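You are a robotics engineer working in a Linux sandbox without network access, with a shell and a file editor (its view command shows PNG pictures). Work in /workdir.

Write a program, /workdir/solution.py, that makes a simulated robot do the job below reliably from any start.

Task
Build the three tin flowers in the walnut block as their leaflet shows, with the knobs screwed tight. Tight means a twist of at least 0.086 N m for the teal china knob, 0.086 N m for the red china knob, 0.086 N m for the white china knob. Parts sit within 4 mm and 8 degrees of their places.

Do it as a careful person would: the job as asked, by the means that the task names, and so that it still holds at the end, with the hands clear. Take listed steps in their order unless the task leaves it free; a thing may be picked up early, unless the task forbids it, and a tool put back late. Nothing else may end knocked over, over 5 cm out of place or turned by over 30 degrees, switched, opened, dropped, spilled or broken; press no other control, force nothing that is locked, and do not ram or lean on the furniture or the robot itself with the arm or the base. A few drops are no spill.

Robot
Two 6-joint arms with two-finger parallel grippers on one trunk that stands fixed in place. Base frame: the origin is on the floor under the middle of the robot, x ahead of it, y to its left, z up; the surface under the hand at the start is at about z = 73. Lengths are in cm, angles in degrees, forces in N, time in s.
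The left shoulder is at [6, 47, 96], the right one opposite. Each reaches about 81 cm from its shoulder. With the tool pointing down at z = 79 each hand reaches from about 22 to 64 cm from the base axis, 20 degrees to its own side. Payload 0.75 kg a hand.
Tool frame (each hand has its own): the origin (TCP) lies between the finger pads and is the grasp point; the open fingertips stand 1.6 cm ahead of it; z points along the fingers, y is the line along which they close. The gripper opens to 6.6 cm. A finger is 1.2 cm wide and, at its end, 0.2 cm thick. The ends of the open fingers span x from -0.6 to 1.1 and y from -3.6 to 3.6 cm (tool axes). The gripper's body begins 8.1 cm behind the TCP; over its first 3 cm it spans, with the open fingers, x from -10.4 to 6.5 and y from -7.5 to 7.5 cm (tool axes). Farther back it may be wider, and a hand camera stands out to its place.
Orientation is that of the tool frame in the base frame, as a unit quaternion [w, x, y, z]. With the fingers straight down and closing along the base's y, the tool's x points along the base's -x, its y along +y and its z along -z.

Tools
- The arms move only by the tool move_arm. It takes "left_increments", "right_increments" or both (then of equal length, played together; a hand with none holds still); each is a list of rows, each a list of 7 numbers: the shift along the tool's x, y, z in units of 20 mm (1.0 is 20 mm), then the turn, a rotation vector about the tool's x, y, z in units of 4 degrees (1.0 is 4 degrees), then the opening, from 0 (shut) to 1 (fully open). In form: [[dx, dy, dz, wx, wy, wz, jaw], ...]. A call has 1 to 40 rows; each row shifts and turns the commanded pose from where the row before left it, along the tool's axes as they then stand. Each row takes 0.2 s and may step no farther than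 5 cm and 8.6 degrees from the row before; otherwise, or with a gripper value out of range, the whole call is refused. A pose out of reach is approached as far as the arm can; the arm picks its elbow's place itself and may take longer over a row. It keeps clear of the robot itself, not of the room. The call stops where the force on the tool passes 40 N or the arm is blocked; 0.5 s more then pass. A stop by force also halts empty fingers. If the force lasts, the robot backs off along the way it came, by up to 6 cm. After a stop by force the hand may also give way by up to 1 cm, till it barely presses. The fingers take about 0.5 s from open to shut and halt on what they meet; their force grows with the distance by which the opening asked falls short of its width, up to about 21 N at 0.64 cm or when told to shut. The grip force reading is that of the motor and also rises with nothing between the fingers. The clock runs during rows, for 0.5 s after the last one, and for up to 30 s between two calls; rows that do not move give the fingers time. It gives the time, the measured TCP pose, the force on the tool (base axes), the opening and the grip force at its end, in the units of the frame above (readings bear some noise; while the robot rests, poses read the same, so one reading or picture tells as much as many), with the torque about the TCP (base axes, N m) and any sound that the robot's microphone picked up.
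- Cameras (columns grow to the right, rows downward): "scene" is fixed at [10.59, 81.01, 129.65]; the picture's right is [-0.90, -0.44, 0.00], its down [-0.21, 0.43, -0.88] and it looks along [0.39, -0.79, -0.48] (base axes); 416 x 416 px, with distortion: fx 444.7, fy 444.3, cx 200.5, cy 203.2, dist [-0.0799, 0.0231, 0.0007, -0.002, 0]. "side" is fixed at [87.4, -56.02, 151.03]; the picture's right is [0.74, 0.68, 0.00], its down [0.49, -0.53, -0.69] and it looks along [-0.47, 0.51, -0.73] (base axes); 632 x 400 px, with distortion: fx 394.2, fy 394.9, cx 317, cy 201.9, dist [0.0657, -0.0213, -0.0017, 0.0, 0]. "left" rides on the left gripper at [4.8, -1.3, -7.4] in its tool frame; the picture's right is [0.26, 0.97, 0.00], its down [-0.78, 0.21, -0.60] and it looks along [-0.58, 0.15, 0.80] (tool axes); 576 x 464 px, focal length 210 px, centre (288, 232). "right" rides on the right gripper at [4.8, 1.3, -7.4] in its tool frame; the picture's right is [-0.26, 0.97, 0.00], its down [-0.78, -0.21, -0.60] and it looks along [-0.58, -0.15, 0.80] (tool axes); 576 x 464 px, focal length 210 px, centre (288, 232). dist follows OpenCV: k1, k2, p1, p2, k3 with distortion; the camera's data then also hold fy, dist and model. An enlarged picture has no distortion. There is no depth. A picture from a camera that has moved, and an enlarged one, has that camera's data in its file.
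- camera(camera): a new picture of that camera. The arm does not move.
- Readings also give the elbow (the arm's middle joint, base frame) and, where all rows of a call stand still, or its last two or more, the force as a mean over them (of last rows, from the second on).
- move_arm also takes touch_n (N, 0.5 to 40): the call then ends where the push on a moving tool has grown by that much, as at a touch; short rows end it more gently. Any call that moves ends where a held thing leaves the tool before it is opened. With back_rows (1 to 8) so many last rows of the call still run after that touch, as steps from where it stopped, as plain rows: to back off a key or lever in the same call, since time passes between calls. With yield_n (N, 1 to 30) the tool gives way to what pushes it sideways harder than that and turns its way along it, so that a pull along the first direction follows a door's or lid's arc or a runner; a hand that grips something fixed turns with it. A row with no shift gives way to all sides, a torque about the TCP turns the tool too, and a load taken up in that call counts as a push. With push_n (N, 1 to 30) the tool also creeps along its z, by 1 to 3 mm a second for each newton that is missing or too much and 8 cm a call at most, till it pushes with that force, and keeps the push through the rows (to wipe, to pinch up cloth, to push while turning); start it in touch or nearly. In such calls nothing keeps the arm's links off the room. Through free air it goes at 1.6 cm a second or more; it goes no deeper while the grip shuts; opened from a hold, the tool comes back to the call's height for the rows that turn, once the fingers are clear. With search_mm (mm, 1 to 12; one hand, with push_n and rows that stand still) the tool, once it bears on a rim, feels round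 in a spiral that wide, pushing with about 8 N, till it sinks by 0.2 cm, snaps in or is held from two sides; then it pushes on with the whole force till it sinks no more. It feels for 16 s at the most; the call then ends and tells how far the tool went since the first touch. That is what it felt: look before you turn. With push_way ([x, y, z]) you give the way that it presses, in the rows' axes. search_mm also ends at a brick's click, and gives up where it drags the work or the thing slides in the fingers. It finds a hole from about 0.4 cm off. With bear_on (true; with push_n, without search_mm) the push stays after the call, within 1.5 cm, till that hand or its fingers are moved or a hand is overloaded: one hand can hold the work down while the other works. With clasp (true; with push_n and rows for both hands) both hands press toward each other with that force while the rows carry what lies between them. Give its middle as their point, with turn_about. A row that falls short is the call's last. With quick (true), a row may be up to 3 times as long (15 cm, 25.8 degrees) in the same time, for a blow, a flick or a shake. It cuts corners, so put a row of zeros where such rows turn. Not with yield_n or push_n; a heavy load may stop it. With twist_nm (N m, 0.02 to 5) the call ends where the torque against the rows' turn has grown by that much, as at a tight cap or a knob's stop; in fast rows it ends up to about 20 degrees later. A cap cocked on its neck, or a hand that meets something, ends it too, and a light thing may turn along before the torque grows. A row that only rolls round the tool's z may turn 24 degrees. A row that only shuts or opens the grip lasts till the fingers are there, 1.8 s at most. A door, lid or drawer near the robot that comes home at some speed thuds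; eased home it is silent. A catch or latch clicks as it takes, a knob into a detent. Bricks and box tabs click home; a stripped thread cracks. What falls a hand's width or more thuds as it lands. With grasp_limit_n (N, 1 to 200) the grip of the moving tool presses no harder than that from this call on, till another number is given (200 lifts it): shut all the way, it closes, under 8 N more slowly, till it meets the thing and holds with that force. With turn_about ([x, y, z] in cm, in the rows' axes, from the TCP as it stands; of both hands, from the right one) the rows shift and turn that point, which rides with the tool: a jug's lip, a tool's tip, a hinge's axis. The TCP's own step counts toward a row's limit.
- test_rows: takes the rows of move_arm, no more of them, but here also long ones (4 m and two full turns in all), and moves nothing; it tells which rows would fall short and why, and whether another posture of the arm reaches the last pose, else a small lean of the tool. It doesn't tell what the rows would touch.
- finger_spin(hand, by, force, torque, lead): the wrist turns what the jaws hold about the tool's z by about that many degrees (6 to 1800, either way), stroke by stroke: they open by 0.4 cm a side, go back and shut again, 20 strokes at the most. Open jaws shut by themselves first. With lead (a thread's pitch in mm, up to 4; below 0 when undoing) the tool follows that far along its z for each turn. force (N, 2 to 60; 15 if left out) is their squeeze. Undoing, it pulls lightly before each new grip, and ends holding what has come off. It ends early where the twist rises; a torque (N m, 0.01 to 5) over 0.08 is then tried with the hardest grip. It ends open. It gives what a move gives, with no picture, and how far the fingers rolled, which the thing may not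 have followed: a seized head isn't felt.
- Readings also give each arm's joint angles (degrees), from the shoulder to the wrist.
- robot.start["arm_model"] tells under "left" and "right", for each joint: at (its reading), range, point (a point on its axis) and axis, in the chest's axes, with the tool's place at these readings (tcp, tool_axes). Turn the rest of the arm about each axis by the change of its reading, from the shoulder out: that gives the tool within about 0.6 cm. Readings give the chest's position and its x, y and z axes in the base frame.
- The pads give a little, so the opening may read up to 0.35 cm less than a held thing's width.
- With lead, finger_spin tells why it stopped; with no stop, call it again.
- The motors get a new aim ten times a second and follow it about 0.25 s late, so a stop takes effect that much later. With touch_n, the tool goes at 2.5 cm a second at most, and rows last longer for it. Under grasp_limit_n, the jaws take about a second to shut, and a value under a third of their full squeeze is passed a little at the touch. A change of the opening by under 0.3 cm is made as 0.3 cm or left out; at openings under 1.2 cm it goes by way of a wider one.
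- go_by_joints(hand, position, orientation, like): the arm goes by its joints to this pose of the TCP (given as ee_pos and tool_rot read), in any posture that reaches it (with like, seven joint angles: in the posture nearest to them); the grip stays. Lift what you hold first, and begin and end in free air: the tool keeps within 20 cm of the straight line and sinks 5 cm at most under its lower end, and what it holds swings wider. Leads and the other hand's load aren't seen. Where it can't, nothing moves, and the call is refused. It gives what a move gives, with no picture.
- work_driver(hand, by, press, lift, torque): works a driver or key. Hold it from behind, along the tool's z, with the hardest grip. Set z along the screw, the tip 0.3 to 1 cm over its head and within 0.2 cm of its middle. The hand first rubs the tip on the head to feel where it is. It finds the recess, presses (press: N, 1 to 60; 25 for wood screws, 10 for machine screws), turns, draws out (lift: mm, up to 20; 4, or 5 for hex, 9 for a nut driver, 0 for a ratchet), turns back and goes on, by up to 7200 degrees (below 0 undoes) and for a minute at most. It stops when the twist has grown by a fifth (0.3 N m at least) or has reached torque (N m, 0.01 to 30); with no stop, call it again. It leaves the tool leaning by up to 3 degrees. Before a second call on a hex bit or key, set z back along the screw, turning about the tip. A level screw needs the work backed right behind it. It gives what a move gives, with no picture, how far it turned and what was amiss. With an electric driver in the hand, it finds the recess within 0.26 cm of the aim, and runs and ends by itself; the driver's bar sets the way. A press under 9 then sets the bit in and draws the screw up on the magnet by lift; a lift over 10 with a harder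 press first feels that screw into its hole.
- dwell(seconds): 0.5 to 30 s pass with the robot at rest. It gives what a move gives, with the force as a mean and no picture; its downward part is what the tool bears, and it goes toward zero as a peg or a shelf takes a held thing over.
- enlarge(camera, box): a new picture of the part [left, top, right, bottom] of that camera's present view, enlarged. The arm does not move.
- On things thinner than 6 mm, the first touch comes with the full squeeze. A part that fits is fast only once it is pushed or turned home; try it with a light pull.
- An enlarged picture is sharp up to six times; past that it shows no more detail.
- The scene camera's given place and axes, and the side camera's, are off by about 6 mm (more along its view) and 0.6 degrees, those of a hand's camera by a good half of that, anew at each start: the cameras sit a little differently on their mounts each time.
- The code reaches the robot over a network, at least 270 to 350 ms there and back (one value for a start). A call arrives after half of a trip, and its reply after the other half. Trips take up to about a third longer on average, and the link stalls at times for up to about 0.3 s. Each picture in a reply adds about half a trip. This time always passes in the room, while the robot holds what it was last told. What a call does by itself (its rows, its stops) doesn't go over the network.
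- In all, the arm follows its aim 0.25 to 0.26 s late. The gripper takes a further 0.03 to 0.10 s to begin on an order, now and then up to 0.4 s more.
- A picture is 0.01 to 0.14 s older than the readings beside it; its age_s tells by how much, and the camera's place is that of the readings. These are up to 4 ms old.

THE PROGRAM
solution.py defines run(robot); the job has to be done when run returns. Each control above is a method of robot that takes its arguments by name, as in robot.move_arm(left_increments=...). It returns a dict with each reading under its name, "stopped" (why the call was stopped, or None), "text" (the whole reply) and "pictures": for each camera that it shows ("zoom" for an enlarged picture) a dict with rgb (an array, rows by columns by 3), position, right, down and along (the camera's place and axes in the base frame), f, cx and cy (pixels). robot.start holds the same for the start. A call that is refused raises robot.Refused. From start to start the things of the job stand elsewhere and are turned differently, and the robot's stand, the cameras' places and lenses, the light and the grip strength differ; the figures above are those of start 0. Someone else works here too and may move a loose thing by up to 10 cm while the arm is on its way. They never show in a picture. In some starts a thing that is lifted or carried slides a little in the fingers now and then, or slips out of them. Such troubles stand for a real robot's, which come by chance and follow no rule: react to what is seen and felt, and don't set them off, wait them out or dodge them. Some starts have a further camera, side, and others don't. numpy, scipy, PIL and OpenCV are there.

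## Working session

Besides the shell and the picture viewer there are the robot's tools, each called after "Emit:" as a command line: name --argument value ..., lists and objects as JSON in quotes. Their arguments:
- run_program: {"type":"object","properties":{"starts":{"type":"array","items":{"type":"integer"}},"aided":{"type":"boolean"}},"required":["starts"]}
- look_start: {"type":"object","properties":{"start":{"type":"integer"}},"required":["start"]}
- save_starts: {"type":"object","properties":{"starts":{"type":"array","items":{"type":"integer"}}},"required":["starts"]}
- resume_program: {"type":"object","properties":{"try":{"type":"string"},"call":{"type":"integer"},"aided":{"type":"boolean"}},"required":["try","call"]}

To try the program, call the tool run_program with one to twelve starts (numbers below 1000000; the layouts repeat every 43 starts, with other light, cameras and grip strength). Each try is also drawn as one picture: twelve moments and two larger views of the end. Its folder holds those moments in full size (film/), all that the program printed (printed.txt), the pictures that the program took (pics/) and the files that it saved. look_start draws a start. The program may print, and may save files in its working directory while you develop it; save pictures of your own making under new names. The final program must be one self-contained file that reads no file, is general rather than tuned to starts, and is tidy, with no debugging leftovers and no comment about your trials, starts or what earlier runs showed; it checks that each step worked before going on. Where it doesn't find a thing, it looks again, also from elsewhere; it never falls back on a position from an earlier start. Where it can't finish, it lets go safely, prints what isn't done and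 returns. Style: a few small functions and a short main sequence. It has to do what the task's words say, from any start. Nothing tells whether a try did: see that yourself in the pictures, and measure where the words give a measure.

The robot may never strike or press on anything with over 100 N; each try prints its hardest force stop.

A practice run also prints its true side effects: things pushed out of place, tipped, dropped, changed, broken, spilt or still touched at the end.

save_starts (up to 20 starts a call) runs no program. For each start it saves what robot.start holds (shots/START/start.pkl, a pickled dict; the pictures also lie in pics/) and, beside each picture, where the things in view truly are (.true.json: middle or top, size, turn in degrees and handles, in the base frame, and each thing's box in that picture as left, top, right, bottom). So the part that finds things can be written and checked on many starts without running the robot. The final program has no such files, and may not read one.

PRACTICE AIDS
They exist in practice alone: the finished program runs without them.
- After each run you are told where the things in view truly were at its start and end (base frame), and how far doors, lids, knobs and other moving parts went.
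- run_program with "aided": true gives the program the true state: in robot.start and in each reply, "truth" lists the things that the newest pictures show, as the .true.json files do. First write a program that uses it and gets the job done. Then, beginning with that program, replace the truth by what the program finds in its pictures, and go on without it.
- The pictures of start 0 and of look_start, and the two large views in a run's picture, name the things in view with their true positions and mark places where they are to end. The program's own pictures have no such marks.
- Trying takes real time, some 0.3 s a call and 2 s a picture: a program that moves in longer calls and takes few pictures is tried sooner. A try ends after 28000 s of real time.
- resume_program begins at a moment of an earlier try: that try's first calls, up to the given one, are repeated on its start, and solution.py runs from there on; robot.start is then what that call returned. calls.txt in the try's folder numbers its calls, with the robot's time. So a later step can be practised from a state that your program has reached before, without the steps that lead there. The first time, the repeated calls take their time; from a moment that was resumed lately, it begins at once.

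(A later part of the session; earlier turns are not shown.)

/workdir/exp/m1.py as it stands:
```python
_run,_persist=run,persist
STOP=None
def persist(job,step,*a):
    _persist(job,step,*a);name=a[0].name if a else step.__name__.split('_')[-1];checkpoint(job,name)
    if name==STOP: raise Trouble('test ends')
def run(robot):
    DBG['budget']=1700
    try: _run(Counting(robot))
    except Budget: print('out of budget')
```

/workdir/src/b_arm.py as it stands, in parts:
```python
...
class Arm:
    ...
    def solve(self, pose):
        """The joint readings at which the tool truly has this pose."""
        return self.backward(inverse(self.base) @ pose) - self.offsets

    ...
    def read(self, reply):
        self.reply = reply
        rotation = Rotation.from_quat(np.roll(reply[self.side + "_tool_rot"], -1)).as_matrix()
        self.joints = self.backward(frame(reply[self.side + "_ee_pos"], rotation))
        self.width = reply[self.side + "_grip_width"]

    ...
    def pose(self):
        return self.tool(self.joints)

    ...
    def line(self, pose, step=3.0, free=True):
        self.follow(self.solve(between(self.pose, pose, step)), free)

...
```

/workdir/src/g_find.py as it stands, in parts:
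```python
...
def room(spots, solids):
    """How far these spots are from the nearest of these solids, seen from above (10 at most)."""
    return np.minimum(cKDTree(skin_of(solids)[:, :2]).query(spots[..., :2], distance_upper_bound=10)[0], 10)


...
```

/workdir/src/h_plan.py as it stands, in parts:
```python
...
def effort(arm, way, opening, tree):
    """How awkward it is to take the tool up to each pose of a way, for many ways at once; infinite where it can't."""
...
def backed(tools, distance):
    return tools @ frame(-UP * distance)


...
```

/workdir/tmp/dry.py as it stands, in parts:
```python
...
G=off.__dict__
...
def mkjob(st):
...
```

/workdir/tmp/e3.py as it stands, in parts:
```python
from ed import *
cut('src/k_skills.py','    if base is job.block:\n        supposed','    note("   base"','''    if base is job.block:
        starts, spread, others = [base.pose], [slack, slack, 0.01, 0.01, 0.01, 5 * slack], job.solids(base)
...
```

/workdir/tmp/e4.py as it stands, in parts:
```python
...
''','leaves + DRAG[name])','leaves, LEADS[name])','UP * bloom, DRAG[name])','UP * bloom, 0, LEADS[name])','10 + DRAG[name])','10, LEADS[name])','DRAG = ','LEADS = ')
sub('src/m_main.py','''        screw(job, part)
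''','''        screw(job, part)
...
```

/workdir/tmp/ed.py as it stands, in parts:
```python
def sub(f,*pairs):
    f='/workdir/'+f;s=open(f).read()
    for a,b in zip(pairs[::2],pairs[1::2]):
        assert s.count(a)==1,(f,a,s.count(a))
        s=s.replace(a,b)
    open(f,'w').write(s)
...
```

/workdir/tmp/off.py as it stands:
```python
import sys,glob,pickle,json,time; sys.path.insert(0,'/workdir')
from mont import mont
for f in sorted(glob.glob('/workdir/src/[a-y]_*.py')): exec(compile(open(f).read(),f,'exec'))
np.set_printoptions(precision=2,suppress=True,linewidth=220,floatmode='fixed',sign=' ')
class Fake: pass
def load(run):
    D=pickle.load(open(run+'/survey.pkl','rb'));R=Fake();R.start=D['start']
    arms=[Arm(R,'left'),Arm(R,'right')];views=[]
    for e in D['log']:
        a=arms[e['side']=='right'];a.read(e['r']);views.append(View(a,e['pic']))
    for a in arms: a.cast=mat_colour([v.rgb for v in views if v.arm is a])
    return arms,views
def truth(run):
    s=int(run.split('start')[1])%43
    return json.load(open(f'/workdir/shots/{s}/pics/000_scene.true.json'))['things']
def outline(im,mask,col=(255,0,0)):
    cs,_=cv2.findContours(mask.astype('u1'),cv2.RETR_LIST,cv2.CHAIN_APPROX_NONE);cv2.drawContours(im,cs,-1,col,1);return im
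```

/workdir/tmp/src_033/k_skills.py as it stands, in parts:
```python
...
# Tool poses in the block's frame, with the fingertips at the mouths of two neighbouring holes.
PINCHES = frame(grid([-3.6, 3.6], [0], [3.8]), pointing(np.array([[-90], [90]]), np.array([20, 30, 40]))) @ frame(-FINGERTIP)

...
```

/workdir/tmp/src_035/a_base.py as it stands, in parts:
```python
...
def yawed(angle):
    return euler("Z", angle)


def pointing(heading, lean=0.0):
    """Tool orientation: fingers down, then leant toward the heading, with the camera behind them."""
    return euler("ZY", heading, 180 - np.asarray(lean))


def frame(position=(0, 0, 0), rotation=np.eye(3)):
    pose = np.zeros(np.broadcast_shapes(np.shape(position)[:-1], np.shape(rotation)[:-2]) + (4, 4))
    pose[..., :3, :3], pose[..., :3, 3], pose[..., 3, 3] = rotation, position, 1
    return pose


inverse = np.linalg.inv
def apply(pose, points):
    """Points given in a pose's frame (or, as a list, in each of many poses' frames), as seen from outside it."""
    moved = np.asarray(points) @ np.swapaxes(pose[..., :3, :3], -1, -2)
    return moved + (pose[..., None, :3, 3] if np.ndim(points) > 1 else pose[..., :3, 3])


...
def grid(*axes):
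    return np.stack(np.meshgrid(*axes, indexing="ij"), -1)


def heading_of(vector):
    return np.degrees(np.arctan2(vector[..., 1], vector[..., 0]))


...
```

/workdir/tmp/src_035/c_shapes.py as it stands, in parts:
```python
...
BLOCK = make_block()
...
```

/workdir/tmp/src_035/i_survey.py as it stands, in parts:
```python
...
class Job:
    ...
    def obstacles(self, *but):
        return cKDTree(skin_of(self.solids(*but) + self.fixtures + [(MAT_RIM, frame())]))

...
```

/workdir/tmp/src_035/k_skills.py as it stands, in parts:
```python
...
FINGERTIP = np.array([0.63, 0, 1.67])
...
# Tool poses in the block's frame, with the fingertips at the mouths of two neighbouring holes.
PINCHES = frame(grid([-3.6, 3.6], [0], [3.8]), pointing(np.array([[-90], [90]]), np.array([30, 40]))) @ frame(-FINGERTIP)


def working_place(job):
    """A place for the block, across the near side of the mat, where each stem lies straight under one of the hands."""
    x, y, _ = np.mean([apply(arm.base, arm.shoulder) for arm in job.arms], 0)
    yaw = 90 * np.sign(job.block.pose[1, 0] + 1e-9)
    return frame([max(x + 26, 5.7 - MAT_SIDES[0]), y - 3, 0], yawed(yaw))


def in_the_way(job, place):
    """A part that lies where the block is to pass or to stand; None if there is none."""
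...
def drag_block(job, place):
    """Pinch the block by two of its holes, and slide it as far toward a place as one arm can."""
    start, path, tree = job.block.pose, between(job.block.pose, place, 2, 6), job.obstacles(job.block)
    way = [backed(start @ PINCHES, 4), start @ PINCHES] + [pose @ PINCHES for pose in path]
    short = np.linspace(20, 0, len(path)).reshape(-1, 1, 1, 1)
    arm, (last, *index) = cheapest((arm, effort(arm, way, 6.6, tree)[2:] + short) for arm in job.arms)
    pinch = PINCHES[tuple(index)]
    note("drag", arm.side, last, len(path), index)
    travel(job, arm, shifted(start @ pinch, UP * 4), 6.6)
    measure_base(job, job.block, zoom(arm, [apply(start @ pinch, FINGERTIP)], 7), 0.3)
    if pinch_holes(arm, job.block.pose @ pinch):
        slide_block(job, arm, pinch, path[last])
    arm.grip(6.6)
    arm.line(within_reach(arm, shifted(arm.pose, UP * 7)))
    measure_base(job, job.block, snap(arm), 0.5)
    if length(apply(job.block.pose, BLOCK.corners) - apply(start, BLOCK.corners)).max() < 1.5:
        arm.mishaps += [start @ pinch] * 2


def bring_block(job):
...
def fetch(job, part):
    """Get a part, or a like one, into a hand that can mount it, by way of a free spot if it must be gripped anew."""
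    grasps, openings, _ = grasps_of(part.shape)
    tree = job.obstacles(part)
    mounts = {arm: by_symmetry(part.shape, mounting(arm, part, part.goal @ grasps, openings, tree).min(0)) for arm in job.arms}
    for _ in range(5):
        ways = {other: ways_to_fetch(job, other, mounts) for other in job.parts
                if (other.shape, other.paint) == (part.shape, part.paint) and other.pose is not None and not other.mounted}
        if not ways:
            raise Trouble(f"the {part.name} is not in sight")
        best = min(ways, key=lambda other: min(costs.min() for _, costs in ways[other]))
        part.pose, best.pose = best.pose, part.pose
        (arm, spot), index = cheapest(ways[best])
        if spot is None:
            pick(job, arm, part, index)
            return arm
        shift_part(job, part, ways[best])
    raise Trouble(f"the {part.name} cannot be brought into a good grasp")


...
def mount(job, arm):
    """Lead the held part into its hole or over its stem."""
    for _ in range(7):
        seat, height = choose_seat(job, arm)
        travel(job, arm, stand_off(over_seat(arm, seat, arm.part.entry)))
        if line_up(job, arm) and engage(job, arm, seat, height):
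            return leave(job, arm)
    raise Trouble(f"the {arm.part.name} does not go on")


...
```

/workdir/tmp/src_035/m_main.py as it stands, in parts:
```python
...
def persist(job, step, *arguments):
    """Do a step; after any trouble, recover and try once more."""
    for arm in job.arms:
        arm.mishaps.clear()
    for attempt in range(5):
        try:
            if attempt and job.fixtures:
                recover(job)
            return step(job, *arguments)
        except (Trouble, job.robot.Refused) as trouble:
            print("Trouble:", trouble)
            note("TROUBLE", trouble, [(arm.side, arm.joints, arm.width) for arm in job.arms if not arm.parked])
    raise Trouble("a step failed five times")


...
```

```bash
cd /workdir/tmp; cat > dry3.py <<'E'
import sys
sys.argv=sys.argv[:1]
exec(open('dry.py').read())
np.set_printoptions(precision=1,floatmode='fixed')
L=np.array([-40,-30,-20,10,20,30,40,50])
PI=frame(grid([-3.6,3.6],[0],[3.8]),pointing(np.array([[-90],[90]]),L))@frame(-FINGERTIP)
for st,x,y,a in(('7',-.36,-4.17,-32),('8',-4.83,-.39,141),('8',-7.76,2.09,-39),('15',7.76,-2.02,-150)):
    job=mkjob(st);P=job.block.pose=frame([x,y,0],yawed(a))
    for p in job.parts[3:]: p.pose=None
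    tree=job.obstacles(job.block);print(st,x,y,a,PI.shape)
    for arm in job.arms:
        c=effort(arm,[backed(P@PI,4),P@PI],6.6,tree)[-1];q=arm.solve(P@PI)
        for i in range(2):
            for j in range(2):
                if q[i,j,:,2].max()>30: print('  ',arm.side,i,j,c[i,j],'elbow',q[i,j,:,2].round(),'wrist',q[i,j,:,4].round(),'q3',q[i,j,:,3].round(),'roll',q[i,j,:,5].round())
E
python3 dry3.py; grep -h "pinch " ../runs/03[0-5]*/log.txt | awk '{print $3}' | sort | uniq -c | sort -k2 | tail -30
```

```text
7 -0.36 -4.17 -32 (2, 2, 8, 4, 4)
   right 0 0 [ inf  inf  0.5  inf  inf  inf  inf  inf] elbow [ 120.0  114.0  105.0   72.0   57.0   37.0   11.0   11.0] wrist [  14.0   13.0   26.0   73.0   89.0  108.0  128.0  136.0] q3 [122.0  42.0  13.0  -1.0  -3.0  -4.0  -7.0  -9.0] roll [  46.0  126.0  156.0  170.0  171.0  170.0  168.0  167.0]
   right 0 1 [ inf  inf  1.7  0.1  0.4  inf  inf  inf] elbow [  11.0   25.0   51.0   92.0  102.0  111.0  118.0  124.0] wrist [ 128.0  113.0   91.0   44.0   28.0   14.0   12.0   26.0] q3 [ -7.0  -4.0  -3.0   5.0  12.0  36.0 113.0 146.0] roll [ -11.0  -10.0   -9.0  -15.0  -22.0  -47.0 -125.0 -159.0]
   right 1 0 [ 2.8  1.9  0.3  0.6  3.3  inf  inf  inf] elbow [ 114.0  107.0   99.0   65.0   47.0   11.0   11.0   11.0] wrist [  18.0   20.0   31.0   76.0   93.0  119.0  127.0  134.0] q3 [ 95.0  43.0  17.0  -2.0  -5.0  -9.0 -12.0 -16.0] roll [  65.0  117.0  144.0  163.0  164.0  161.0  161.0  159.0]
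   right 1 1 [ inf  inf  inf  0.1  0.3  1.6  inf  inf] elbow [  11.0   11.0   40.0   86.0   96.0  104.0  111.0  117.0] wrist [ 126.0  119.0   97.0   47.0   33.0   21.0   18.0   27.0] q3 [-12.0  -8.0  -5.0   6.0  16.0  39.0  88.0 124.0] roll [ -19.0  -18.0  -16.0  -24.0  -34.0  -58.0 -107.0 -145.0]
8 -4.83 -0.39 141 (2, 2, 8, 4, 4)
   right 0 0 [ inf  inf  inf  0.1  0.3  inf  inf  inf] elbow [  11.0   11.0   18.0   81.0   93.0  102.0  110.0  116.0] wrist [ 127.0  119.0  108.0   48.0   32.0   16.0    8.0   21.0] q3 [ -7.0  -6.0  -4.0   1.0   6.0  20.0  96.0 148.0] roll [  -7.0   -6.0   -6.0   -9.0  -14.0  -28.0 -105.0 -157.0]
   right 0 1 [ inf  inf  1.3  inf  inf  inf  inf  inf] elbow [ 112.0  105.0   96.0   57.0   34.0   11.0   11.0   11.0] wrist [   9.0   14.0   30.0   79.0  100.0  120.0  128.0  136.0] q3 [111.0  24.0   6.0  -3.0  -4.0  -6.0  -8.0  -9.0] roll [  60.0  148.0  165.0  174.0  174.0  173.0  173.0  172.0]
   right 1 0 [ inf  inf  inf  0.1  0.3  inf  inf  inf] elbow [  11.0   11.0   29.0   84.0   95.0  105.0  112.0  119.0] wrist [ 128.0  120.0  102.0   47.0   30.0   14.0    3.0   20.0] q3 [ -2.0  -2.0  -2.0  -1.0   0.0   3.0 151.0 173.0] roll [   1.0    1.0    1.0    1.0   -0.0   -4.0 -152.0 -173.0]
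   right 1 1 [ inf  inf  inf  inf  inf  inf  inf  inf] elbow [ 115.0  107.0   98.0   60.0   40.0   11.0   11.0   11.0] wrist [   5.0   11.0   28.0   78.0   97.0  120.0  128.0  136.0] q3 [162.0   5.0   0.0  -2.0  -2.0  -2.0  -2.0  -3.0] roll [  17.0  175.0  179.0  181.0  181.0  181.0  181.0  181.0]
8 -7.76 2.09 -39 (2, 2, 8, 4, 4)
   left 0 0 [ inf  inf  inf  inf  inf  3.8  3.8  inf] elbow [ 12.0  12.0  12.0  12.0  28.0  36.0  40.0  41.0] wrist [ 108.0  104.0  101.0   91.0   80.0   76.0   74.0   75.0] q3 [ 37.0  28.0  19.0  -8.0 -19.0 -30.0 -40.0 -51.0] roll [  67.0   68.0   69.0   76.0   83.0   90.0   98.0  105.0]
   left 0 1 [ 3.8  3.5  inf  inf  inf  inf  inf  inf] elbow [ 40.0  38.0  31.0  12.0  12.0  12.0  12.0  12.0] wrist [  74.0   75.0   79.0   97.0  101.0  104.0  108.0  112.0] q3 [-41.0 -30.0 -19.0  10.0  20.0  28.0  37.0  46.0] roll [ -81.0  -88.0  -96.0 -108.0 -110.0 -111.0 -112.0 -111.0]
   right 0 0 [ inf  inf  inf  inf  inf  inf  inf  inf] elbow [ 114.0  107.0   98.0   60.0   39.0   11.0   11.0   11.0] wrist [   5.0   11.0   28.0   78.0   98.0  120.0  128.0  136.0] q3 [-159.0   -9.0   -3.0   -1.0   -0.0   -0.0    0.0    1.0] roll [ -16.0 -167.0 -173.0 -175.0 -175.0 -175.0 -175.0 -175.0]
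   right 0 1 [ inf  inf  inf  0.1  0.3  inf  inf  inf] elbow [  11.0   11.0   28.0   84.0   95.0  104.0  112.0  118.0] wrist [ 128.0  120.0  103.0   47.0   30.0   14.0    3.0   20.0] q3 [   0.0   -0.0   -0.0   -2.0   -3.0   -7.0 -146.0 -174.0] roll [   5.0    5.0    5.0    6.0    7.0   11.0  150.0  178.0]
   right 1 0 [ inf  inf  inf  inf  inf  inf  inf  inf] elbow [ 114.0  106.0   97.0   59.0   38.0   11.0   11.0   11.0] wrist [   6.0   12.0   29.0   79.0   98.0  120.0  128.0  136.0] q3 [133.0  15.0   3.0  -2.0  -3.0  -4.0  -5.0  -6.0] roll [  42.0  161.0  173.0  178.0  178.0  177.0  177.0  177.0]
   right 1 1 [ inf  inf  inf  0.1  0.3  inf  inf  inf] elbow [  11.0   11.0   25.0   83.0   94.0  104.0  112.0  118.0] wrist [ 128.0  120.0  104.0   47.0   31.0   14.0    5.0   20.0] q3 [ -5.0  -4.0  -3.0   0.0   3.0  12.0 115.0 161.0] roll [  -3.0   -2.0   -2.0   -4.0   -7.0  -16.0 -119.0 -166.0]
15 7.76 -2.02 -150 (2, 2, 8, 4, 4)
   left 0 1 [ inf  inf  inf  inf  inf  inf  inf  inf] elbow [ 11.0  11.0  11.0  11.0  11.0  11.0  11.0  33.0] wrist [ 127.0  118.0  110.0   82.0   72.0   61.0   50.0   29.0] q3 [ 13.0  10.0   8.0  -0.0  -4.0  -8.0 -13.0 -28.0] roll [ 16.0  15.0  15.0  16.0  18.0  20.0  24.0  40.0]
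   left 1 0 [ inf  inf  inf  inf  inf  inf  inf  inf] elbow [ 36.0  11.0  11.0  11.0  11.0  11.0  11.0  11.0] wrist [  36.0   60.0   71.0  101.0  110.0  119.0  128.0  136.0] q3 [-11.0  -4.0  -2.0   4.0   6.0   8.0   9.0  12.0] roll [-160.0 -167.0 -168.0 -170.0 -170.0 -170.0 -169.0 -168.0]
   left 1 1 [ inf  inf  inf  inf  inf  inf  inf  inf] elbow [ 11.0  11.0  11.0  11.0  11.0  11.0  27.0  48.0] wrist [ 127.0  119.0  110.0   82.0   71.0   61.0   41.0   20.0] q3 [  9.0   7.0   6.0   1.0  -1.0  -4.0  -9.0 -26.0] roll [ 10.0  10.0   9.0  10.0  11.0  13.0  18.0  35.0]
      9 5.89
     17 5.90
     10 5.91
      1 5.92
     69 [
      1 [-0.02
      1 [0.11
      2 [0.19
      1 [0.22
```

```bash
cd /workdir/tmp; python3 - <<'E'
from ed import *
sub('src/k_skills.py','''PINCHES = frame(grid([-3.6, 3.6], [0], [3.8]), pointing(np.array([[-90], [90]]), np.array([30, 40]))) @ frame(-FINGERTIP)
''','''PINCHES = frame(grid([-3.6, 3.6], [0], [3.8]), pointing(np.array([[-90], [90]]), [20, 30, 40, 50])) @ frame(-FINGERTIP)
PINCH_COSTS = np.array([3, 0, 0, 3])  # by lean: the middle ones bring the fingertips' corners deepest into the holes
''','''reshape(-1, 1, 1, 1)
''','''reshape(-1, 1, 1, 1) + PINCH_COSTS
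''')
E
cat > dry4.py <<'E'
import sys
args=sys.argv[1:];sys.argv=sys.argv[:1]
exec(open('dry.py').read())
LOG=[]
def quiet(*a,**k):
    if a[0]=='drag': LOG.append(f'{a[1][0]}{a[2]+1}/{a[3]}@{20+10*a[4][2]}')
    if a[0]=='set down': LOG.append('mv')
G['note']=quiet
def ph(a,t): a.line(t);a.width=5.9;return 1
G['pinch_holes']=ph;G['travel']=lambda j,a,g,o=None:setattr(a,'joints',a.solve(g))
for st in args:
  base=mkjob(st);n=0;odd=[]
  for seed in range(60):
    job=base;rng=np.random.default_rng(seed+100*int(st));LOG.clear()
    for a in job.arms:a.mishaps=[]
    while 1:
        r,a=10*rng.random()**.3,rng.random()*6.28
        P=frame([3.5+r*np.cos(a),r*np.sin(a),0],yawed(rng.uniform(0,360)));c=apply(P,BLOCK.skin)
        if room(c,job.fixtures).min()>.5 and abs(c[:,0]).max()<20: break
    for p in job.parts[3:]: p.pose=None
    job.block.pose=P
    try: bring_block(job);r='ok'
    except Trouble as e: r=f'TROUBLE {e} at {job.block.pose[:2,3]} {heading_of(job.block.pose[:3,0]):.0f} way {getattr(in_the_way(job,working_place(job)),"name",None)}'
    if r!='ok' or len(LOG)>2: print(st,seed,(inverse(job.arms[0].base)@P)[:2,3],f'{heading_of(P[:3,0]):.0f}',*LOG,r,flush=True)
    odd+=[l for l in LOG if l[-2:] in('20','50')]
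  print(st,'odd leans',odd)
E
export OMP_NUM_THREADS=1; (timeout 550 python3 dry4.py 0 1 4 6 7 > o1.txt 2>&1 & timeout 550 python3 dry4.py 8 9 12 15 20 > o2.txt 2>&1; wait); cat o1.txt o2.txt | grep -v '!'
```

```text
0 odd leans ['r14/14@20', 'r10/10@20', 'r10/10@20', 'r12/12@20', 'r12/12@20', 'r13/13@20', 'r9/9@20']
1 odd leans ['r14/14@20', 'r13/13@20', 'r8/8@20']
4 odd leans ['r14/14@20', 'r15/15@20', 'r14/14@20', 'r10/10@20', 'r13/13@20', 'r14/14@20', 'r10/10@20', 'r11/11@20', 'r8/8@20', 'r10/10@20']
6 odd leans []
7 odd leans ['r10/10@20', 'r14/14@20', 'r15/15@20', 'r8/8@20', 'r11/11@20', 'r15/15@20', 'r11/11@20', 'r7/7@20', 'r11/11@20', 'r13/13@20', 'r9/9@20', 'r14/14@20', 'r13/13@20']
8 odd leans ['r14/14@20', 'r9/9@20', 'r14/14@20', 'r15/15@20', 'r11/11@20', 'r13/13@20', 'r10/10@20', 'r15/15@20', 'r10/10@20', 'r9/9@20', 'r11/11@20', 'r14/14@20', 'r14/14@20', 'r12/12@20', 'r15/15@20']
9 odd leans ['l10/10@20']
12 odd leans ['r13/13@20', 'r10/10@20', 'r14/14@20']
15 6 [56.76 -6.57] -150 TROUBLE no arm gets there without touching something at [ 7.76 -2.02] -150 way None
15 odd leans ['r15/15@20', 'r15/15@20', 'r15/15@20']
20 odd leans ['r8/8@20', 'r15/15@20', 'r9/9@20', 'r12/12@20', 'r14/14@20', 'r11/11@20', 'r10/10@20', 'r13/13@20']
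```

```bash
cd /workdir/tmp; python3 - <<'E'
from ed import *
sub('src/k_skills.py','[20, 30, 40, 50]','[20, 30, 40]','''np.array([3, 0, 0, 3])  # by lean: the middle ones bring the fingertips' corners deepest into the holes''','''np.array([3, 0, 0])  # by lean: at the greater ones, the fingertips' corners find the holes more easily''')
sub('src/m_main.py','range(5)','range(7)','failed five times','failed again and again')
E
cd ..; cat exp/stop.py; cat > exp/f20.py <<'E'
STOP='block'
PINCH_COSTS=np.array([0,6,6])
E
./build.sh exp/dbg.py exp/m1.py exp/f20.py; python3 -c "import solution"
```

```text
STOP='tall stem'
```

Emit:
run_program --starts '[198,179,180,182,192,173]'

```text
start 198: the program ran to its end; ended at 338 s after 179 calls; force stops 0; side effects: none; picture: runs/036_start198/film.png
truly, at the start (base frame, cm): walnut block middle [41.9, -10.2, 76.1], turned -26.0 degrees; middle stem middle [56.0, 21.0, 79.7], turned -90.0 degrees; leaf sleeve middle [39.7, 24.7, 75.3], turned -49.0 degrees; short green spindle middle [35.0, 1.6, 75.8], turned -77.0 degrees; copper tart tin middle [59.4, -43.7, 74.8], turned 57.0 degrees; dark pinion middle [33.7, -40.7, 74.8], turned -171.0 degrees; tall stem middle [56.0, 14.5, 81.3], turned -90.0 degrees; leaf sleeve middle [52.4, 10.3, 75.3], turned 85.0 degrees; long green spindle middle [58.7, -8.0, 77.4], turned 174.0 degrees; silver tart tin middle [39.7, -28.9, 74.8], turned -99.0 degrees; dark pinion middle [40.2, -36.8, 74.8], turned -102.0 degrees; short stem middle [56.0, 8.0, 78.1], turned -90.0 degrees; leaf sleeve middle [32.6, 26.9, 75.3], turned -37.0 degrees; brass tart tin middle [49.8, -36.4, 74.8], turned 94.0 degrees; dark pinion middle [46.1, -46.8, 74.8], turned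 66.0 degrees; teal china knob middle [48.6, -24.4, 75.3], turned -19.0 degrees
truly, at the end (base frame, cm): walnut block middle [34.1, -3.3, 76.1], turned -87.0 degrees; middle stem middle [56.0, 21.0, 79.7], turned -90.0 degrees; leaf sleeve middle [39.7, 24.7, 75.3], turned -49.0 degrees; short green spindle middle [35.0, 15.3, 75.8], turned -60.0 degrees; copper tart tin middle [59.4, -43.7, 74.8], turned 57.0 degrees; dark pinion middle [33.7, -40.7, 74.8], turned -171.0 degrees; tall stem middle [56.0, 14.5, 81.3], turned -90.0 degrees; leaf sleeve middle [52.4, 10.3, 75.3], turned 85.0 degrees; long green spindle middle [58.7, -8.0, 77.4], turned 174.0 degrees; silver tart tin middle [39.7, -28.9, 74.8], turned -99.0 degrees; dark pinion middle [40.2, -36.8, 74.8], turned -102.0 degrees; short stem middle [56.0, 8.0, 78.1], turned -90.0 degrees; leaf sleeve middle [32.6, 26.9, 75.3], turned -37.0 degrees; brass tart tin middle [49.8, -36.4, 74.8], turned 94.0 degrees; dark pinion middle [46.1, -46.8, 74.8], turned 66.0 degrees; teal china knob middle [48.6, -24.4, 75.3], turned -19.0 degrees
Stopped, because test ends. Not done: short stem, middle stem, tall stem, short flower's leaf sleeve, middle flower's leaf sleeve, tall flower's leaf sleeve, middle flower's spindle, tall flower's spindle, brass tin, copper tin, silver tin, short flower's pinion, middle flower's pinion, tall flower's pinion, white knob, teal knob, red knob

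start 179: the program ran to its end; ended at 424 s after 216 calls; force stops 0; side effects: none; picture: runs/036_start179/film.png
truly, at the start (base frame, cm): walnut block middle [46.4, -16.4, 76.1], turned 7.0 degrees; middle stem middle [56.0, 21.0, 79.7], turned -90.0 degrees; leaf sleeve middle [38.0, 8.9, 75.3], turned -7.0 degrees; short green spindle middle [46.2, -7.1, 75.8], turned 123.0 degrees; copper tart tin middle [54.4, -29.0, 74.8], turned 25.0 degrees; dark pinion middle [41.6, -32.8, 74.8], turned -28.0 degrees; tall stem middle [56.0, 14.5, 81.3], turned -90.0 degrees; leaf sleeve middle [36.1, 19.9, 75.3], turned -13.0 degrees; long green spindle middle [43.1, 17.6, 77.4], turned 12.0 degrees; silver tart tin middle [32.0, -41.7, 74.8], turned -131.0 degrees; dark pinion middle [39.3, -40.4, 74.8], turned 147.0 degrees; short stem middle [56.0, 8.0, 78.1], turned -90.0 degrees; leaf sleeve middle [47.7, 28.9, 73.8], turned 174.0 degrees; brass tart tin middle [57.9, -39.7, 74.8], turned 158.0 degrees; dark pinion middle [48.5, -40.8, 74.8], turned 177.0 degrees; teal china knob middle [47.8, -29.6, 75.3], turned 177.0 degrees
truly, at the end (base frame, cm): walnut block middle [34.3, -3.1, 76.1], turned 87.0 degrees; middle stem middle [56.0, 21.0, 79.7], turned -90.0 degrees; leaf sleeve middle [32.4, 14.0, 75.3], turned -15.0 degrees; short green spindle middle [45.9, -51.9, 74.6], turned 74.0 degrees; copper tart tin middle [54.4, -29.0, 74.8], turned 25.0 degrees; dark pinion middle [41.6, -32.8, 74.8], turned -28.0 degrees; tall stem middle [56.0, 14.5, 81.3], turned -90.0 degrees; leaf sleeve middle [36.1, 19.9, 75.3], turned -13.0 degrees; long green spindle middle [43.1, 17.6, 77.4], turned 12.0 degrees; silver tart tin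 middle [32.0, -41.7, 74.8], turned -131.0 degrees; dark pinion middle [39.3, -40.4, 74.8], turned 147.0 degrees; short stem middle [56.0, 8.0, 78.1], turned -90.0 degrees; leaf sleeve middle [47.7, 28.9, 73.8], turned 174.0 degrees; brass tart tin middle [57.9, -39.7, 74.8], turned 158.0 degrees; dark pinion middle [48.5, -40.8, 74.8], turned 177.0 degrees; teal china knob middle [47.8, -29.6, 75.3], turned 177.0 degrees
Stopped, because test ends. Not done: short stem, middle stem, tall stem, short flower's leaf sleeve, middle flower's leaf sleeve, tall flower's leaf sleeve, middle flower's spindle, tall flower's spindle, brass tin, copper tin, silver tin, short flower's pinion, middle flower's pinion, tall flower's pinion, white knob, teal knob, red knob

start 180: the program ran to its end; ended at 689 s after 355 calls; force stops 0; side effects: none; picture: runs/036_start180/film.png
truly, at the start (base frame, cm): walnut block middle [51.7, -10.3, 76.1], turned -91.0 degrees; middle stem middle [60.5, 20.6, 79.7], turned -91.0 degrees; leaf sleeve middle [47.1, 22.9, 75.3], turned 37.0 degrees; short green spindle middle [39.5, -2.2, 75.8], turned -3.0 degrees; copper tart tin middle [61.3, -29.5, 74.8], turned 95.0 degrees; dark pinion middle [45.0, -34.8, 74.8], turned -9.0 degrees; tall stem middle [60.5, 14.1, 81.3], turned -91.0 degrees; leaf sleeve middle [62.4, -6.7, 75.3], turned -58.0 degrees; long green spindle middle [34.3, 16.2, 77.4], turned 48.0 degrees; silver tart tin middle [51.5, -37.7, 74.8], turned 80.0 degrees; dark pinion middle [47.2, -46.4, 74.8], turned 107.0 degrees; short stem middle [60.4, 7.6, 78.1], turned -91.0 degrees; leaf sleeve middle [50.6, 7.3, 75.3], turned -16.0 degrees; brass tart tin middle [67.9, -48.0, 73.6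], turned -171.0 degrees; dark pinion middle [58.6, -48.1, 74.3], turned 9.0 degrees; teal china knob middle [45.9, -48.7, 74.3], turned -174.0 degrees
truly, at the end (base frame, cm): walnut block middle [38.6, -3.4, 76.1], turned -91.0 degrees; middle stem middle [60.5, 20.6, 79.7], turned -91.0 degrees; leaf sleeve middle [47.0, 23.0, 75.3], turned 37.0 degrees; short green spindle middle [36.6, -24.5, 75.8], turned -12.0 degrees; copper tart tin middle [61.3, -29.5, 74.8], turned 95.0 degrees; dark pinion middle [45.0, -34.8, 74.8], turned -9.0 degrees; tall stem middle [60.5, 14.1, 81.3], turned -91.0 degrees; leaf sleeve middle [62.4, -6.7, 75.3], turned -58.0 degrees; long green spindle middle [34.3, 16.2, 77.4], turned 48.0 degrees; silver tart tin middle [51.5, -37.7, 74.8], turned 80.0 degrees; dark pinion middle [47.2, -46.4, 74.8], turned 107.0 degrees; short stem middle [60.4, 7.6, 78.1], turned -91.0 degrees; leaf sleeve middle [41.9, 14.9, 75.3], turned -15.0 degrees; brass tart tin middle [67.9, -48.0, 73.6], turned -171.0 degrees; dark pinion middle [58.6, -48.1, 74.3], turned 9.0 degrees; teal china knob middle [45.9, -48.7, 74.3], turned -173.0 degrees
Trouble: the block is not where it should be
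Stopped, because test ends. Not done: short stem, middle stem, tall stem, short flower's leaf sleeve, middle flower's leaf sleeve, tall flower's leaf sleeve, middle flower's spindle, tall flower's spindle, brass tin, copper tin, silver tin, short flower's pinion, middle flower's pinion, tall flower's pinion, white knob, teal knob, red knob

start 182: the program ran to its end; ended at 522 s after 281 calls; force stops 0; side effects: none; picture: runs/036_start182/film.png
truly, at the start (base frame, cm): walnut block middle [53.5, -7.6, 76.1], turned -178.0 degrees; middle stem middle [61.0, 31.0, 79.7], turned -90.0 degrees; leaf sleeve middle [44.3, 37.9, 74.1], turned -3.0 degrees; short green spindle middle [65.1, 24.6, 75.8], turned -127.0 degrees; copper tart tin middle [51.3, -42.4, 73.6], turned -165.0 degrees; dark pinion middle [38.7, -32.9, 74.8], turned -135.0 degrees; tall stem middle [61.0, 24.5, 81.3], turned -90.0 degrees; leaf sleeve middle [35.4, 6.8, 75.3], turned 120.0 degrees; long green spindle middle [62.9, 35.9, 77.4], turned 119.0 degrees; silver tart tin middle [60.2, -27.5, 74.8], turned -90.0 degrees; dark pinion middle [58.6, -15.6, 74.8], turned -170.0 degrees; short stem middle [61.0, 18.0, 78.1], turned -90.0 degrees; leaf sleeve middle [46.3, 17.4, 75.3], turned -83.0 degrees; brass tart tin middle [50.8, -31.9, 74.8], turned -89.0 degrees; dark pinion middle [53.5, -17.7, 74.8], turned -106.0 degrees; teal china knob middle [38.5, -5.1, 75.3], turned -50.0 degrees
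truly, at the end (base frame, cm): walnut block middle [39.0, -3.1, 76.1], turned -94.0 degrees; middle stem middle [61.0, 31.0, 79.7], turned -90.0 degrees; leaf sleeve middle [44.3, 37.9, 74.1], turned -3.0 degrees; short green spindle middle [65.1, 24.6, 75.8], turned -127.0 degrees; copper tart tin middle [51.3, -42.4, 73.6], turned -165.0 degrees; dark pinion middle [38.7, -32.9, 74.8], turned -135.0 degrees; tall stem middle [61.0, 24.5, 81.3], turned -90.0 degrees; leaf sleeve middle [37.6, 15.8, 75.3], turned 135.0 degrees; long green spindle middle [62.9, 35.9, 77.4], turned 119.0 degrees; silver tart tin middle [60.2, -27.5, 74.8], turned -90.0 degrees; dark pinion middle [58.6, -15.6, 74.8], turned -170.0 degrees; short stem middle [61.0, 18.0, 78.1], turned -90.0 degrees; leaf sleeve middle [46.3, 17.4, 75.3], turned -83.0 degrees; brass tart tin middle [50.8, -31.9, 74.8], turned -89.0 degrees; dark pinion middle [53.5, -17.7, 74.8], turned -106.0 degrees; teal china knob middle [37.5, -22.8, 75.3], turned -66.0 degrees
Stopped, because test ends. Not done: short stem, middle stem, tall stem, short flower's leaf sleeve, middle flower's leaf sleeve, tall flower's leaf sleeve, middle flower's spindle, tall flower's spindle, brass tin, copper tin, silver tin, short flower's pinion, middle flower's pinion, tall flower's pinion, white knob, teal knob, red knob

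start 192: the program ran to its end; ended at 395 s after 207 calls; force stops 0; side effects: none; picture: runs/036_start192/film.png
truly, at the start (base frame, cm): walnut block middle [48.9, -9.4, 76.1], turned 159.0 degrees; middle stem middle [56.0, 26.0, 79.7], turned -90.0 degrees; leaf sleeve middle [37.9, 33.5, 74.2], turned 78.0 degrees; short green spindle middle [31.2, 2.0, 75.8], turned -4.0 degrees; copper tart tin middle [34.8, -22.2, 74.8], turned 19.0 degrees; dark pinion middle [50.8, -30.9, 74.8], turned 133.0 degrees; tall stem middle [56.0, 19.5, 81.3], turned -90.0 degrees; leaf sleeve middle [43.1, 15.7, 75.3], turned 87.0 degrees; long green spindle middle [60.4, 19.9, 77.4], turned -14.0 degrees; silver tart tin middle [49.3, -47.3, 73.6], turned 34.0 degrees; dark pinion middle [41.5, -42.7, 74.4], turned 57.0 degrees; short stem middle [56.0, 13.0, 78.1], turned -90.0 degrees; leaf sleeve middle [39.4, 7.4, 75.3], turned 178.0 degrees; brass tart tin middle [60.5, -46.3, 73.6], turned -88.0 degrees; dark pinion middle [57.0, -32.5, 74.8], turned 22.0 degrees; teal china knob middle [43.0, -27.8, 75.3], turned -55.0 degrees
truly, at the end (base frame, cm): walnut block middle [34.1, -3.3, 76.1], turned 90.0 degrees; middle stem middle [56.0, 26.0, 79.7], turned -90.0 degrees; leaf sleeve middle [37.9, 33.6, 74.2], turned 78.0 degrees; short green spindle middle [33.8, 23.8, 75.8], turned 19.0 degrees; copper tart tin middle [34.8, -22.2, 74.8], turned 19.0 degrees; dark pinion middle [50.8, -30.9, 74.8], turned 133.0 degrees; tall stem middle [56.0, 19.5, 81.3], turned -90.0 degrees; leaf sleeve middle [43.1, 15.7, 75.3], turned 87.0 degrees; long green spindle middle [60.4, 19.9, 77.4], turned -14.0 degrees; silver tart tin middle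 [49.3, -47.3, 73.6], turned 34.0 degrees; dark pinion middle [41.5, -42.7, 74.4], turned 58.0 degrees; short stem middle [56.0, 13.0, 78.1], turned -90.0 degrees; leaf sleeve middle [35.0, 15.6, 75.3], turned -179.0 degrees; brass tart tin middle [60.5, -46.3, 73.6], turned -88.0 degrees; dark pinion middle [57.0, -32.5, 74.8], turned 22.0 degrees; teal china knob middle [43.0, -27.8, 75.3], turned -55.0 degrees
Stopped, because test ends. Not done: short stem, middle stem, tall stem, short flower's leaf sleeve, middle flower's leaf sleeve, tall flower's leaf sleeve, middle flower's spindle, tall flower's spindle, brass tin, copper tin, silver tin, short flower's pinion, middle flower's pinion, tall flower's pinion, white knob, teal knob, red knob

start 173: the program ran to its end; ended at 341 s after 179 calls; force stops 0; side effects: none; picture: runs/036_start173/film.png
truly, at the start (base frame, cm): walnut block middle [42.9, -1.1, 76.1], turned 129.0 degrees; middle stem middle [56.0, 31.0, 79.7], turned -90.0 degrees; leaf sleeve middle [42.0, 33.4, 75.3], turned 127.0 degrees; short green spindle middle [32.4, 35.0, 75.8], turned 13.0 degrees; copper tart tin middle [55.0, -16.5, 74.8], turned -90.0 degrees; dark pinion middle [44.9, -20.0, 74.8], turned 80.0 degrees; tall stem middle [56.0, 24.5, 81.3], turned -90.0 degrees; leaf sleeve middle [52.1, 15.4, 75.3], turned 110.0 degrees; long green spindle middle [60.2, 15.7, 77.4], turned 29.0 degrees; silver tart tin middle [39.9, -43.0, 73.6], turned -108.0 degrees; dark pinion middle [42.5, -25.7, 74.8], turned -95.0 degrees; short stem middle [56.0, 18.0, 78.1], turned -90.0 degrees; leaf sleeve middle [38.2, 25.7, 75.3], turned 163.0 degrees; brass tart tin middle [61.0, -37.0, 74.5], turned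 114.0 degrees; dark pinion middle [50.6, -43.9, 73.6], turned -60.0 degrees; teal china knob middle [58.9, -23.8, 75.3], turned 159.0 degrees
truly, at the end (base frame, cm): walnut block middle [34.0, -3.1, 76.1], turned 91.0 degrees; middle stem middle [56.0, 31.0, 79.7], turned -90.0 degrees; leaf sleeve middle [42.0, 33.4, 75.3], turned 127.0 degrees; short green spindle middle [32.4, 35.0, 75.8], turned 13.0 degrees; copper tart tin middle [55.0, -16.5, 74.8], turned -90.0 degrees; dark pinion middle [44.9, -20.0, 74.8], turned 80.0 degrees; tall stem middle [56.0, 24.5, 81.3], turned -90.0 degrees; leaf sleeve middle [52.1, 15.4, 75.3], turned 110.0 degrees; long green spindle middle [60.2, 15.7, 77.4], turned 29.0 degrees; silver tart tin middle [39.9, -43.0, 73.6], turned -108.0 degrees; dark pinion middle [42.5, -25.7, 74.8], turned -95.0 degrees; short stem middle [56.0, 18.0, 78.1], turned -90.0 degrees; leaf sleeve middle [38.2, 25.7, 75.3], turned 163.0 degrees; brass tart tin middle [61.0, -37.0, 74.5], turned 115.0 degrees; dark pinion middle [50.6, -43.9, 73.6], turned -60.0 degrees; teal china knob middle [58.9, -23.8, 75.3], turned 159.0 degrees
Stopped, because test ends. Not done: short stem, middle stem, tall stem, short flower's leaf sleeve, middle flower's leaf sleeve, tall flower's leaf sleeve, middle flower's spindle, tall flower's spindle, brass tin, copper tin, silver tin, short flower's pinion, middle flower's pinion, tall flower's pinion, white knob, teal knob, red knob
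```

```bash
cd /workdir; for r in runs/036_start*; do echo $r; grep -E "drag |pinch|TROUBLE|slipped|base block|surveyed" $r/log.txt | cut -c1-150; grep dragged $r/log.txt | tail -1; done
```

```text
runs/036_start173
[138] surveyed block [-1.08 -1.11 -0.02] 128.81 missing () tilted ((brass tin 37)) 
[160] drag right 6 7 (0 0 0) 
[162]    base block 0.78 d[-0.01  0.01 -0.01] r[ 0. -0. -0.]  #6
[168]    pinch 5.90 [ 0.21  0.23 -0.15] 
[178]    base block 0.77 d[-0.02 -0.23 -0.  ] r[ 0.  -0.   0.3]  #7
[175]    dragged d[ 0.87  0.42 -0.21] r[-1.2 -0.9  0.8] 5.90 -0.09 
runs/036_start179
[133] surveyed block [ 2.39 -6.43 -0.  ] 7.47 missing () tilted ((short flower's leaf sleeve 89)) 
[181] drag right 13 14 (0 1 0) 
[183]    base block 0.81 d[ 0.02  0.03 -0.  ] r[-0. -0.  0.]  #10
[186]    pinch 5.88 [ 0.1   0.1  -0.14] 
[188]    slipped 
[191]    base block 0.72 d[ 1.11  0.36 -0.  ] r[ 0.   0.  -4.3]  #11
[191] drag right 13 14 (0 0 0) 
[193]    base block 0.83 d[ 0.02 -0.06 -0.  ] r[ 0. -0.  0.]  #12
[197]    pinch 5.88 [ 0.01  0.25 -0.19] 
[215]    base block 0.82 d[ 0.22 -0.05 -0.  ] r[ 0. -0. -1.]  #13
[212]    dragged d[ 0.78 -0.07 -0.06] r[-0.4 -0.8 -1.8] 5.88 0.08 
runs/036_start180
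[135] surveyed block [ 3.57  0.01 -0.  ] -90.00 missing () tilted ((middle flower's pinion 45) (teal knob 91)) 
[172] drag right 7 8 (1 1 0) 
[174]    base block 0.22 d[ 1.21 -0.    0.  ] r[ 0.  -0.   0.2]  #11
[174] TROUBLE the block is not where it should be ((right [ 41.41  39.73  75.19 -17.98  50.72  53.2 ] 6.59)) 
[312] surveyed block [ 0.4   4.17 -0.01] -90.31 missing () tilted ((tall flower's pinion 44) (teal knob 89)) 
[337] drag right 5 6 (1 1 0) 
[340]    base block 0.77 d[ 0.01 -0.03 -0.01] r[-0.  0. -0.]  #20
[345]    pinch 5.90 [ 0.4   0.13 -0.08] 
[354]    base block 0.74 d[ 0.03  0.05 -0.  ] r[-0.  0. -0.]  #21
[351]    dragged d[ 1.1  -0.09 -0.16] r[ 1.1  0.6 -0.4] 5.90 -0.11 
runs/036_start182
[136] surveyed block [ 4.54 -7.65 -0.  ] -178.38 missing () tilted () 
[165] drag right 14 15 (1 0 0) 
[167]    base block 0.79 d[-0.04  0.1  -0.  ] r[0.  0.  0.1]  #5
[174]    pinch 5.90 [ 0.13  0.14 -0.15] 
[177]    slipped 
[180]    base block 0.72 d[ 0.38  0.01 -0.  ] r[ 0.   0.  -1.3]  #6
[180] drag right 13 14 (1 0 0) 
[182]    base block 0.81 d[-0.02  0.04 -0.  ] r[0.  0.  0.1]  #7
[189]    pinch 5.90 [ 0.04  0.09 -0.11] 
[192]    slipped 
[195]    base block 0.71 d[ 1.04 -0.2  -0.  ] r[ 0.   0.  -6.1]  #8
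[195] drag right 12 13 (1 0 0) 
[197]    base block 0.79 d[-0.02  0.05 -0.  ] r[ 0.  0. -0.]  #9
[201]    pinch 5.90 [ 0.05  0.08 -0.12] 
[203]    slipped 
[206]    base block 0.72 d[ 0.72  0.16 -0.  ] r[ 0.  0. -1.]  #10
[206] drag right 11 12 (1 0 0) 
[208]    base block 0.79 d[-0.02  0.01 -0.  ] r[0. 0. 0.]  #11
[215]    pinch 5.90 [ 0.13  0.07 -0.13] 
[218]    slipped 
[221]    base block 0.69 d[ 0.57 -0.02 -0.  ] r[ 0.  -0.  -4.3]  #12
[221] drag right 10 11 (1 0 0) 
[223]    base block 0.79 d[-0.03  0.04 -0.  ] r[ 0.  0. -0.]  #13
[230]    pinch 5.90 [ 0.11  0.04 -0.13] 
[233]    slipped 
[236]    base block 0.69 d[ 1.   -0.03 -0.  ] r[ 0.  -0.  -6.9]  #14
[236] drag right 10 11 (1 0 0) 
[238]    base block 0.77 d[-0.01  0.01 -0.01] r[ 0.  0. -0.]  #15
[242]    pinch 5.90 [ 0.24  0.09 -0.16] 
[245]    slipped 
[248]    base block 0.71 d[ 0.68  0.4  -0.  ] r[ 0.   0.  -4.1]  #16
[248] drag right 9 10 (1 0 0) 
[250]    base block 0.80 d[-0.03  0.03 -0.  ] r[0. 0. 0.]  #17
[253]    pinch 5.90 [ 0.11  0.11 -0.09] 
[255]    slipped 
[258]    base block 0.73 d[ 0.65  0.62 -0.  ] r[ 0.   0.  -1.1]  #18
[258] drag left 8 9 (1 1 2) 
[261]    base block 0.82 d[ 0.1  -0.07 -0.  ] r[-0.   0.   0.2]  #19
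[268]    pinch 5.90 [ 0.21 -0.23 -0.28] 
[280]    base block 0.76 d[-0.1   0.08 -0.  ] r[-0.   0.  -2.6]  #20
[277]    dragged d[ 0.91 -0.05 -0.13] r[ 1.   0.1 -1. ] 5.92 0.15 
runs/036_start192
[137] surveyed block [ 4.88 -4.43 -0.01] 159.09 missing () tilted ((short flower's leaf sleeve 15) (tall flower's pinion 46)) 
[182] drag right 11 12 (0 0 0) 
[185]    base block 0.81 d[0.08 0.03 0.  ] r[-0.  0. -0.]  #11
[191]    pinch 5.91 [ 0.08  0.05 -0.14] 
[206]    base block 0.78 d[ 0.03  0.02 -0.  ] r[ 0.  -0.  -0.1]  #12
[203]    dragged d[ 0.89 -0.13 -0.24] r[-0.8 -0.   0.5] 5.91 -0.08 
runs/036_start198
[138] surveyed block [-2.1  -0.22 -0.  ] -25.68 missing () tilted ((white knob 55)) 
[157] drag right 10 11 (0 1 0) 
[160]    base block 0.80 d[-0.    0.02 -0.  ] r[-0.  -0.   0.2]  #6
[163]    pinch 5.88 [ 0.27  0.32 -0.05] 
[178]    base block 0.79 d[-0.09 -0.15  0.  ] r[-0.  -0.   1.4]  #7
[175]    dragged d[ 0.96  0.1  -0.09] r[0.9 0.2 1.5] 5.90 -0.04 
```

```bash
cd /workdir; sed -n 172,182p runs/036_start182/calls.txt | cut -c1-260; sed -n 186,191p runs/036_start179/calls.txt | cut -c1-260;  grep -c slipped runs/03[3-5]*/log.txt | grep -v ':0'; grep -h "drag " runs/03[45]*/log.txt | awk '{print $NF}' | sort | uniq -c
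```

```text
172 312.4 s move_arm
173 315.2 s move_arm
174 316.7 s move_arm
175 318.8 s move_arm
176 320.9 s move_arm
177 323.3 s move_arm
178 325.0 s move_arm
179 327.1 s move_arm
180 327.5 s camera
181 330.0 s move_arm
182 330.4 s enlarge
186 358.6 s move_arm
187 360.6 s move_arm
188 362.7 s move_arm
189 364.4 s move_arm
190 366.4 s move_arm
191 366.8 s camera
runs/034_start109/log.txt:2
runs/034_start96/log.txt:1
     36 0)
      3 1)
```

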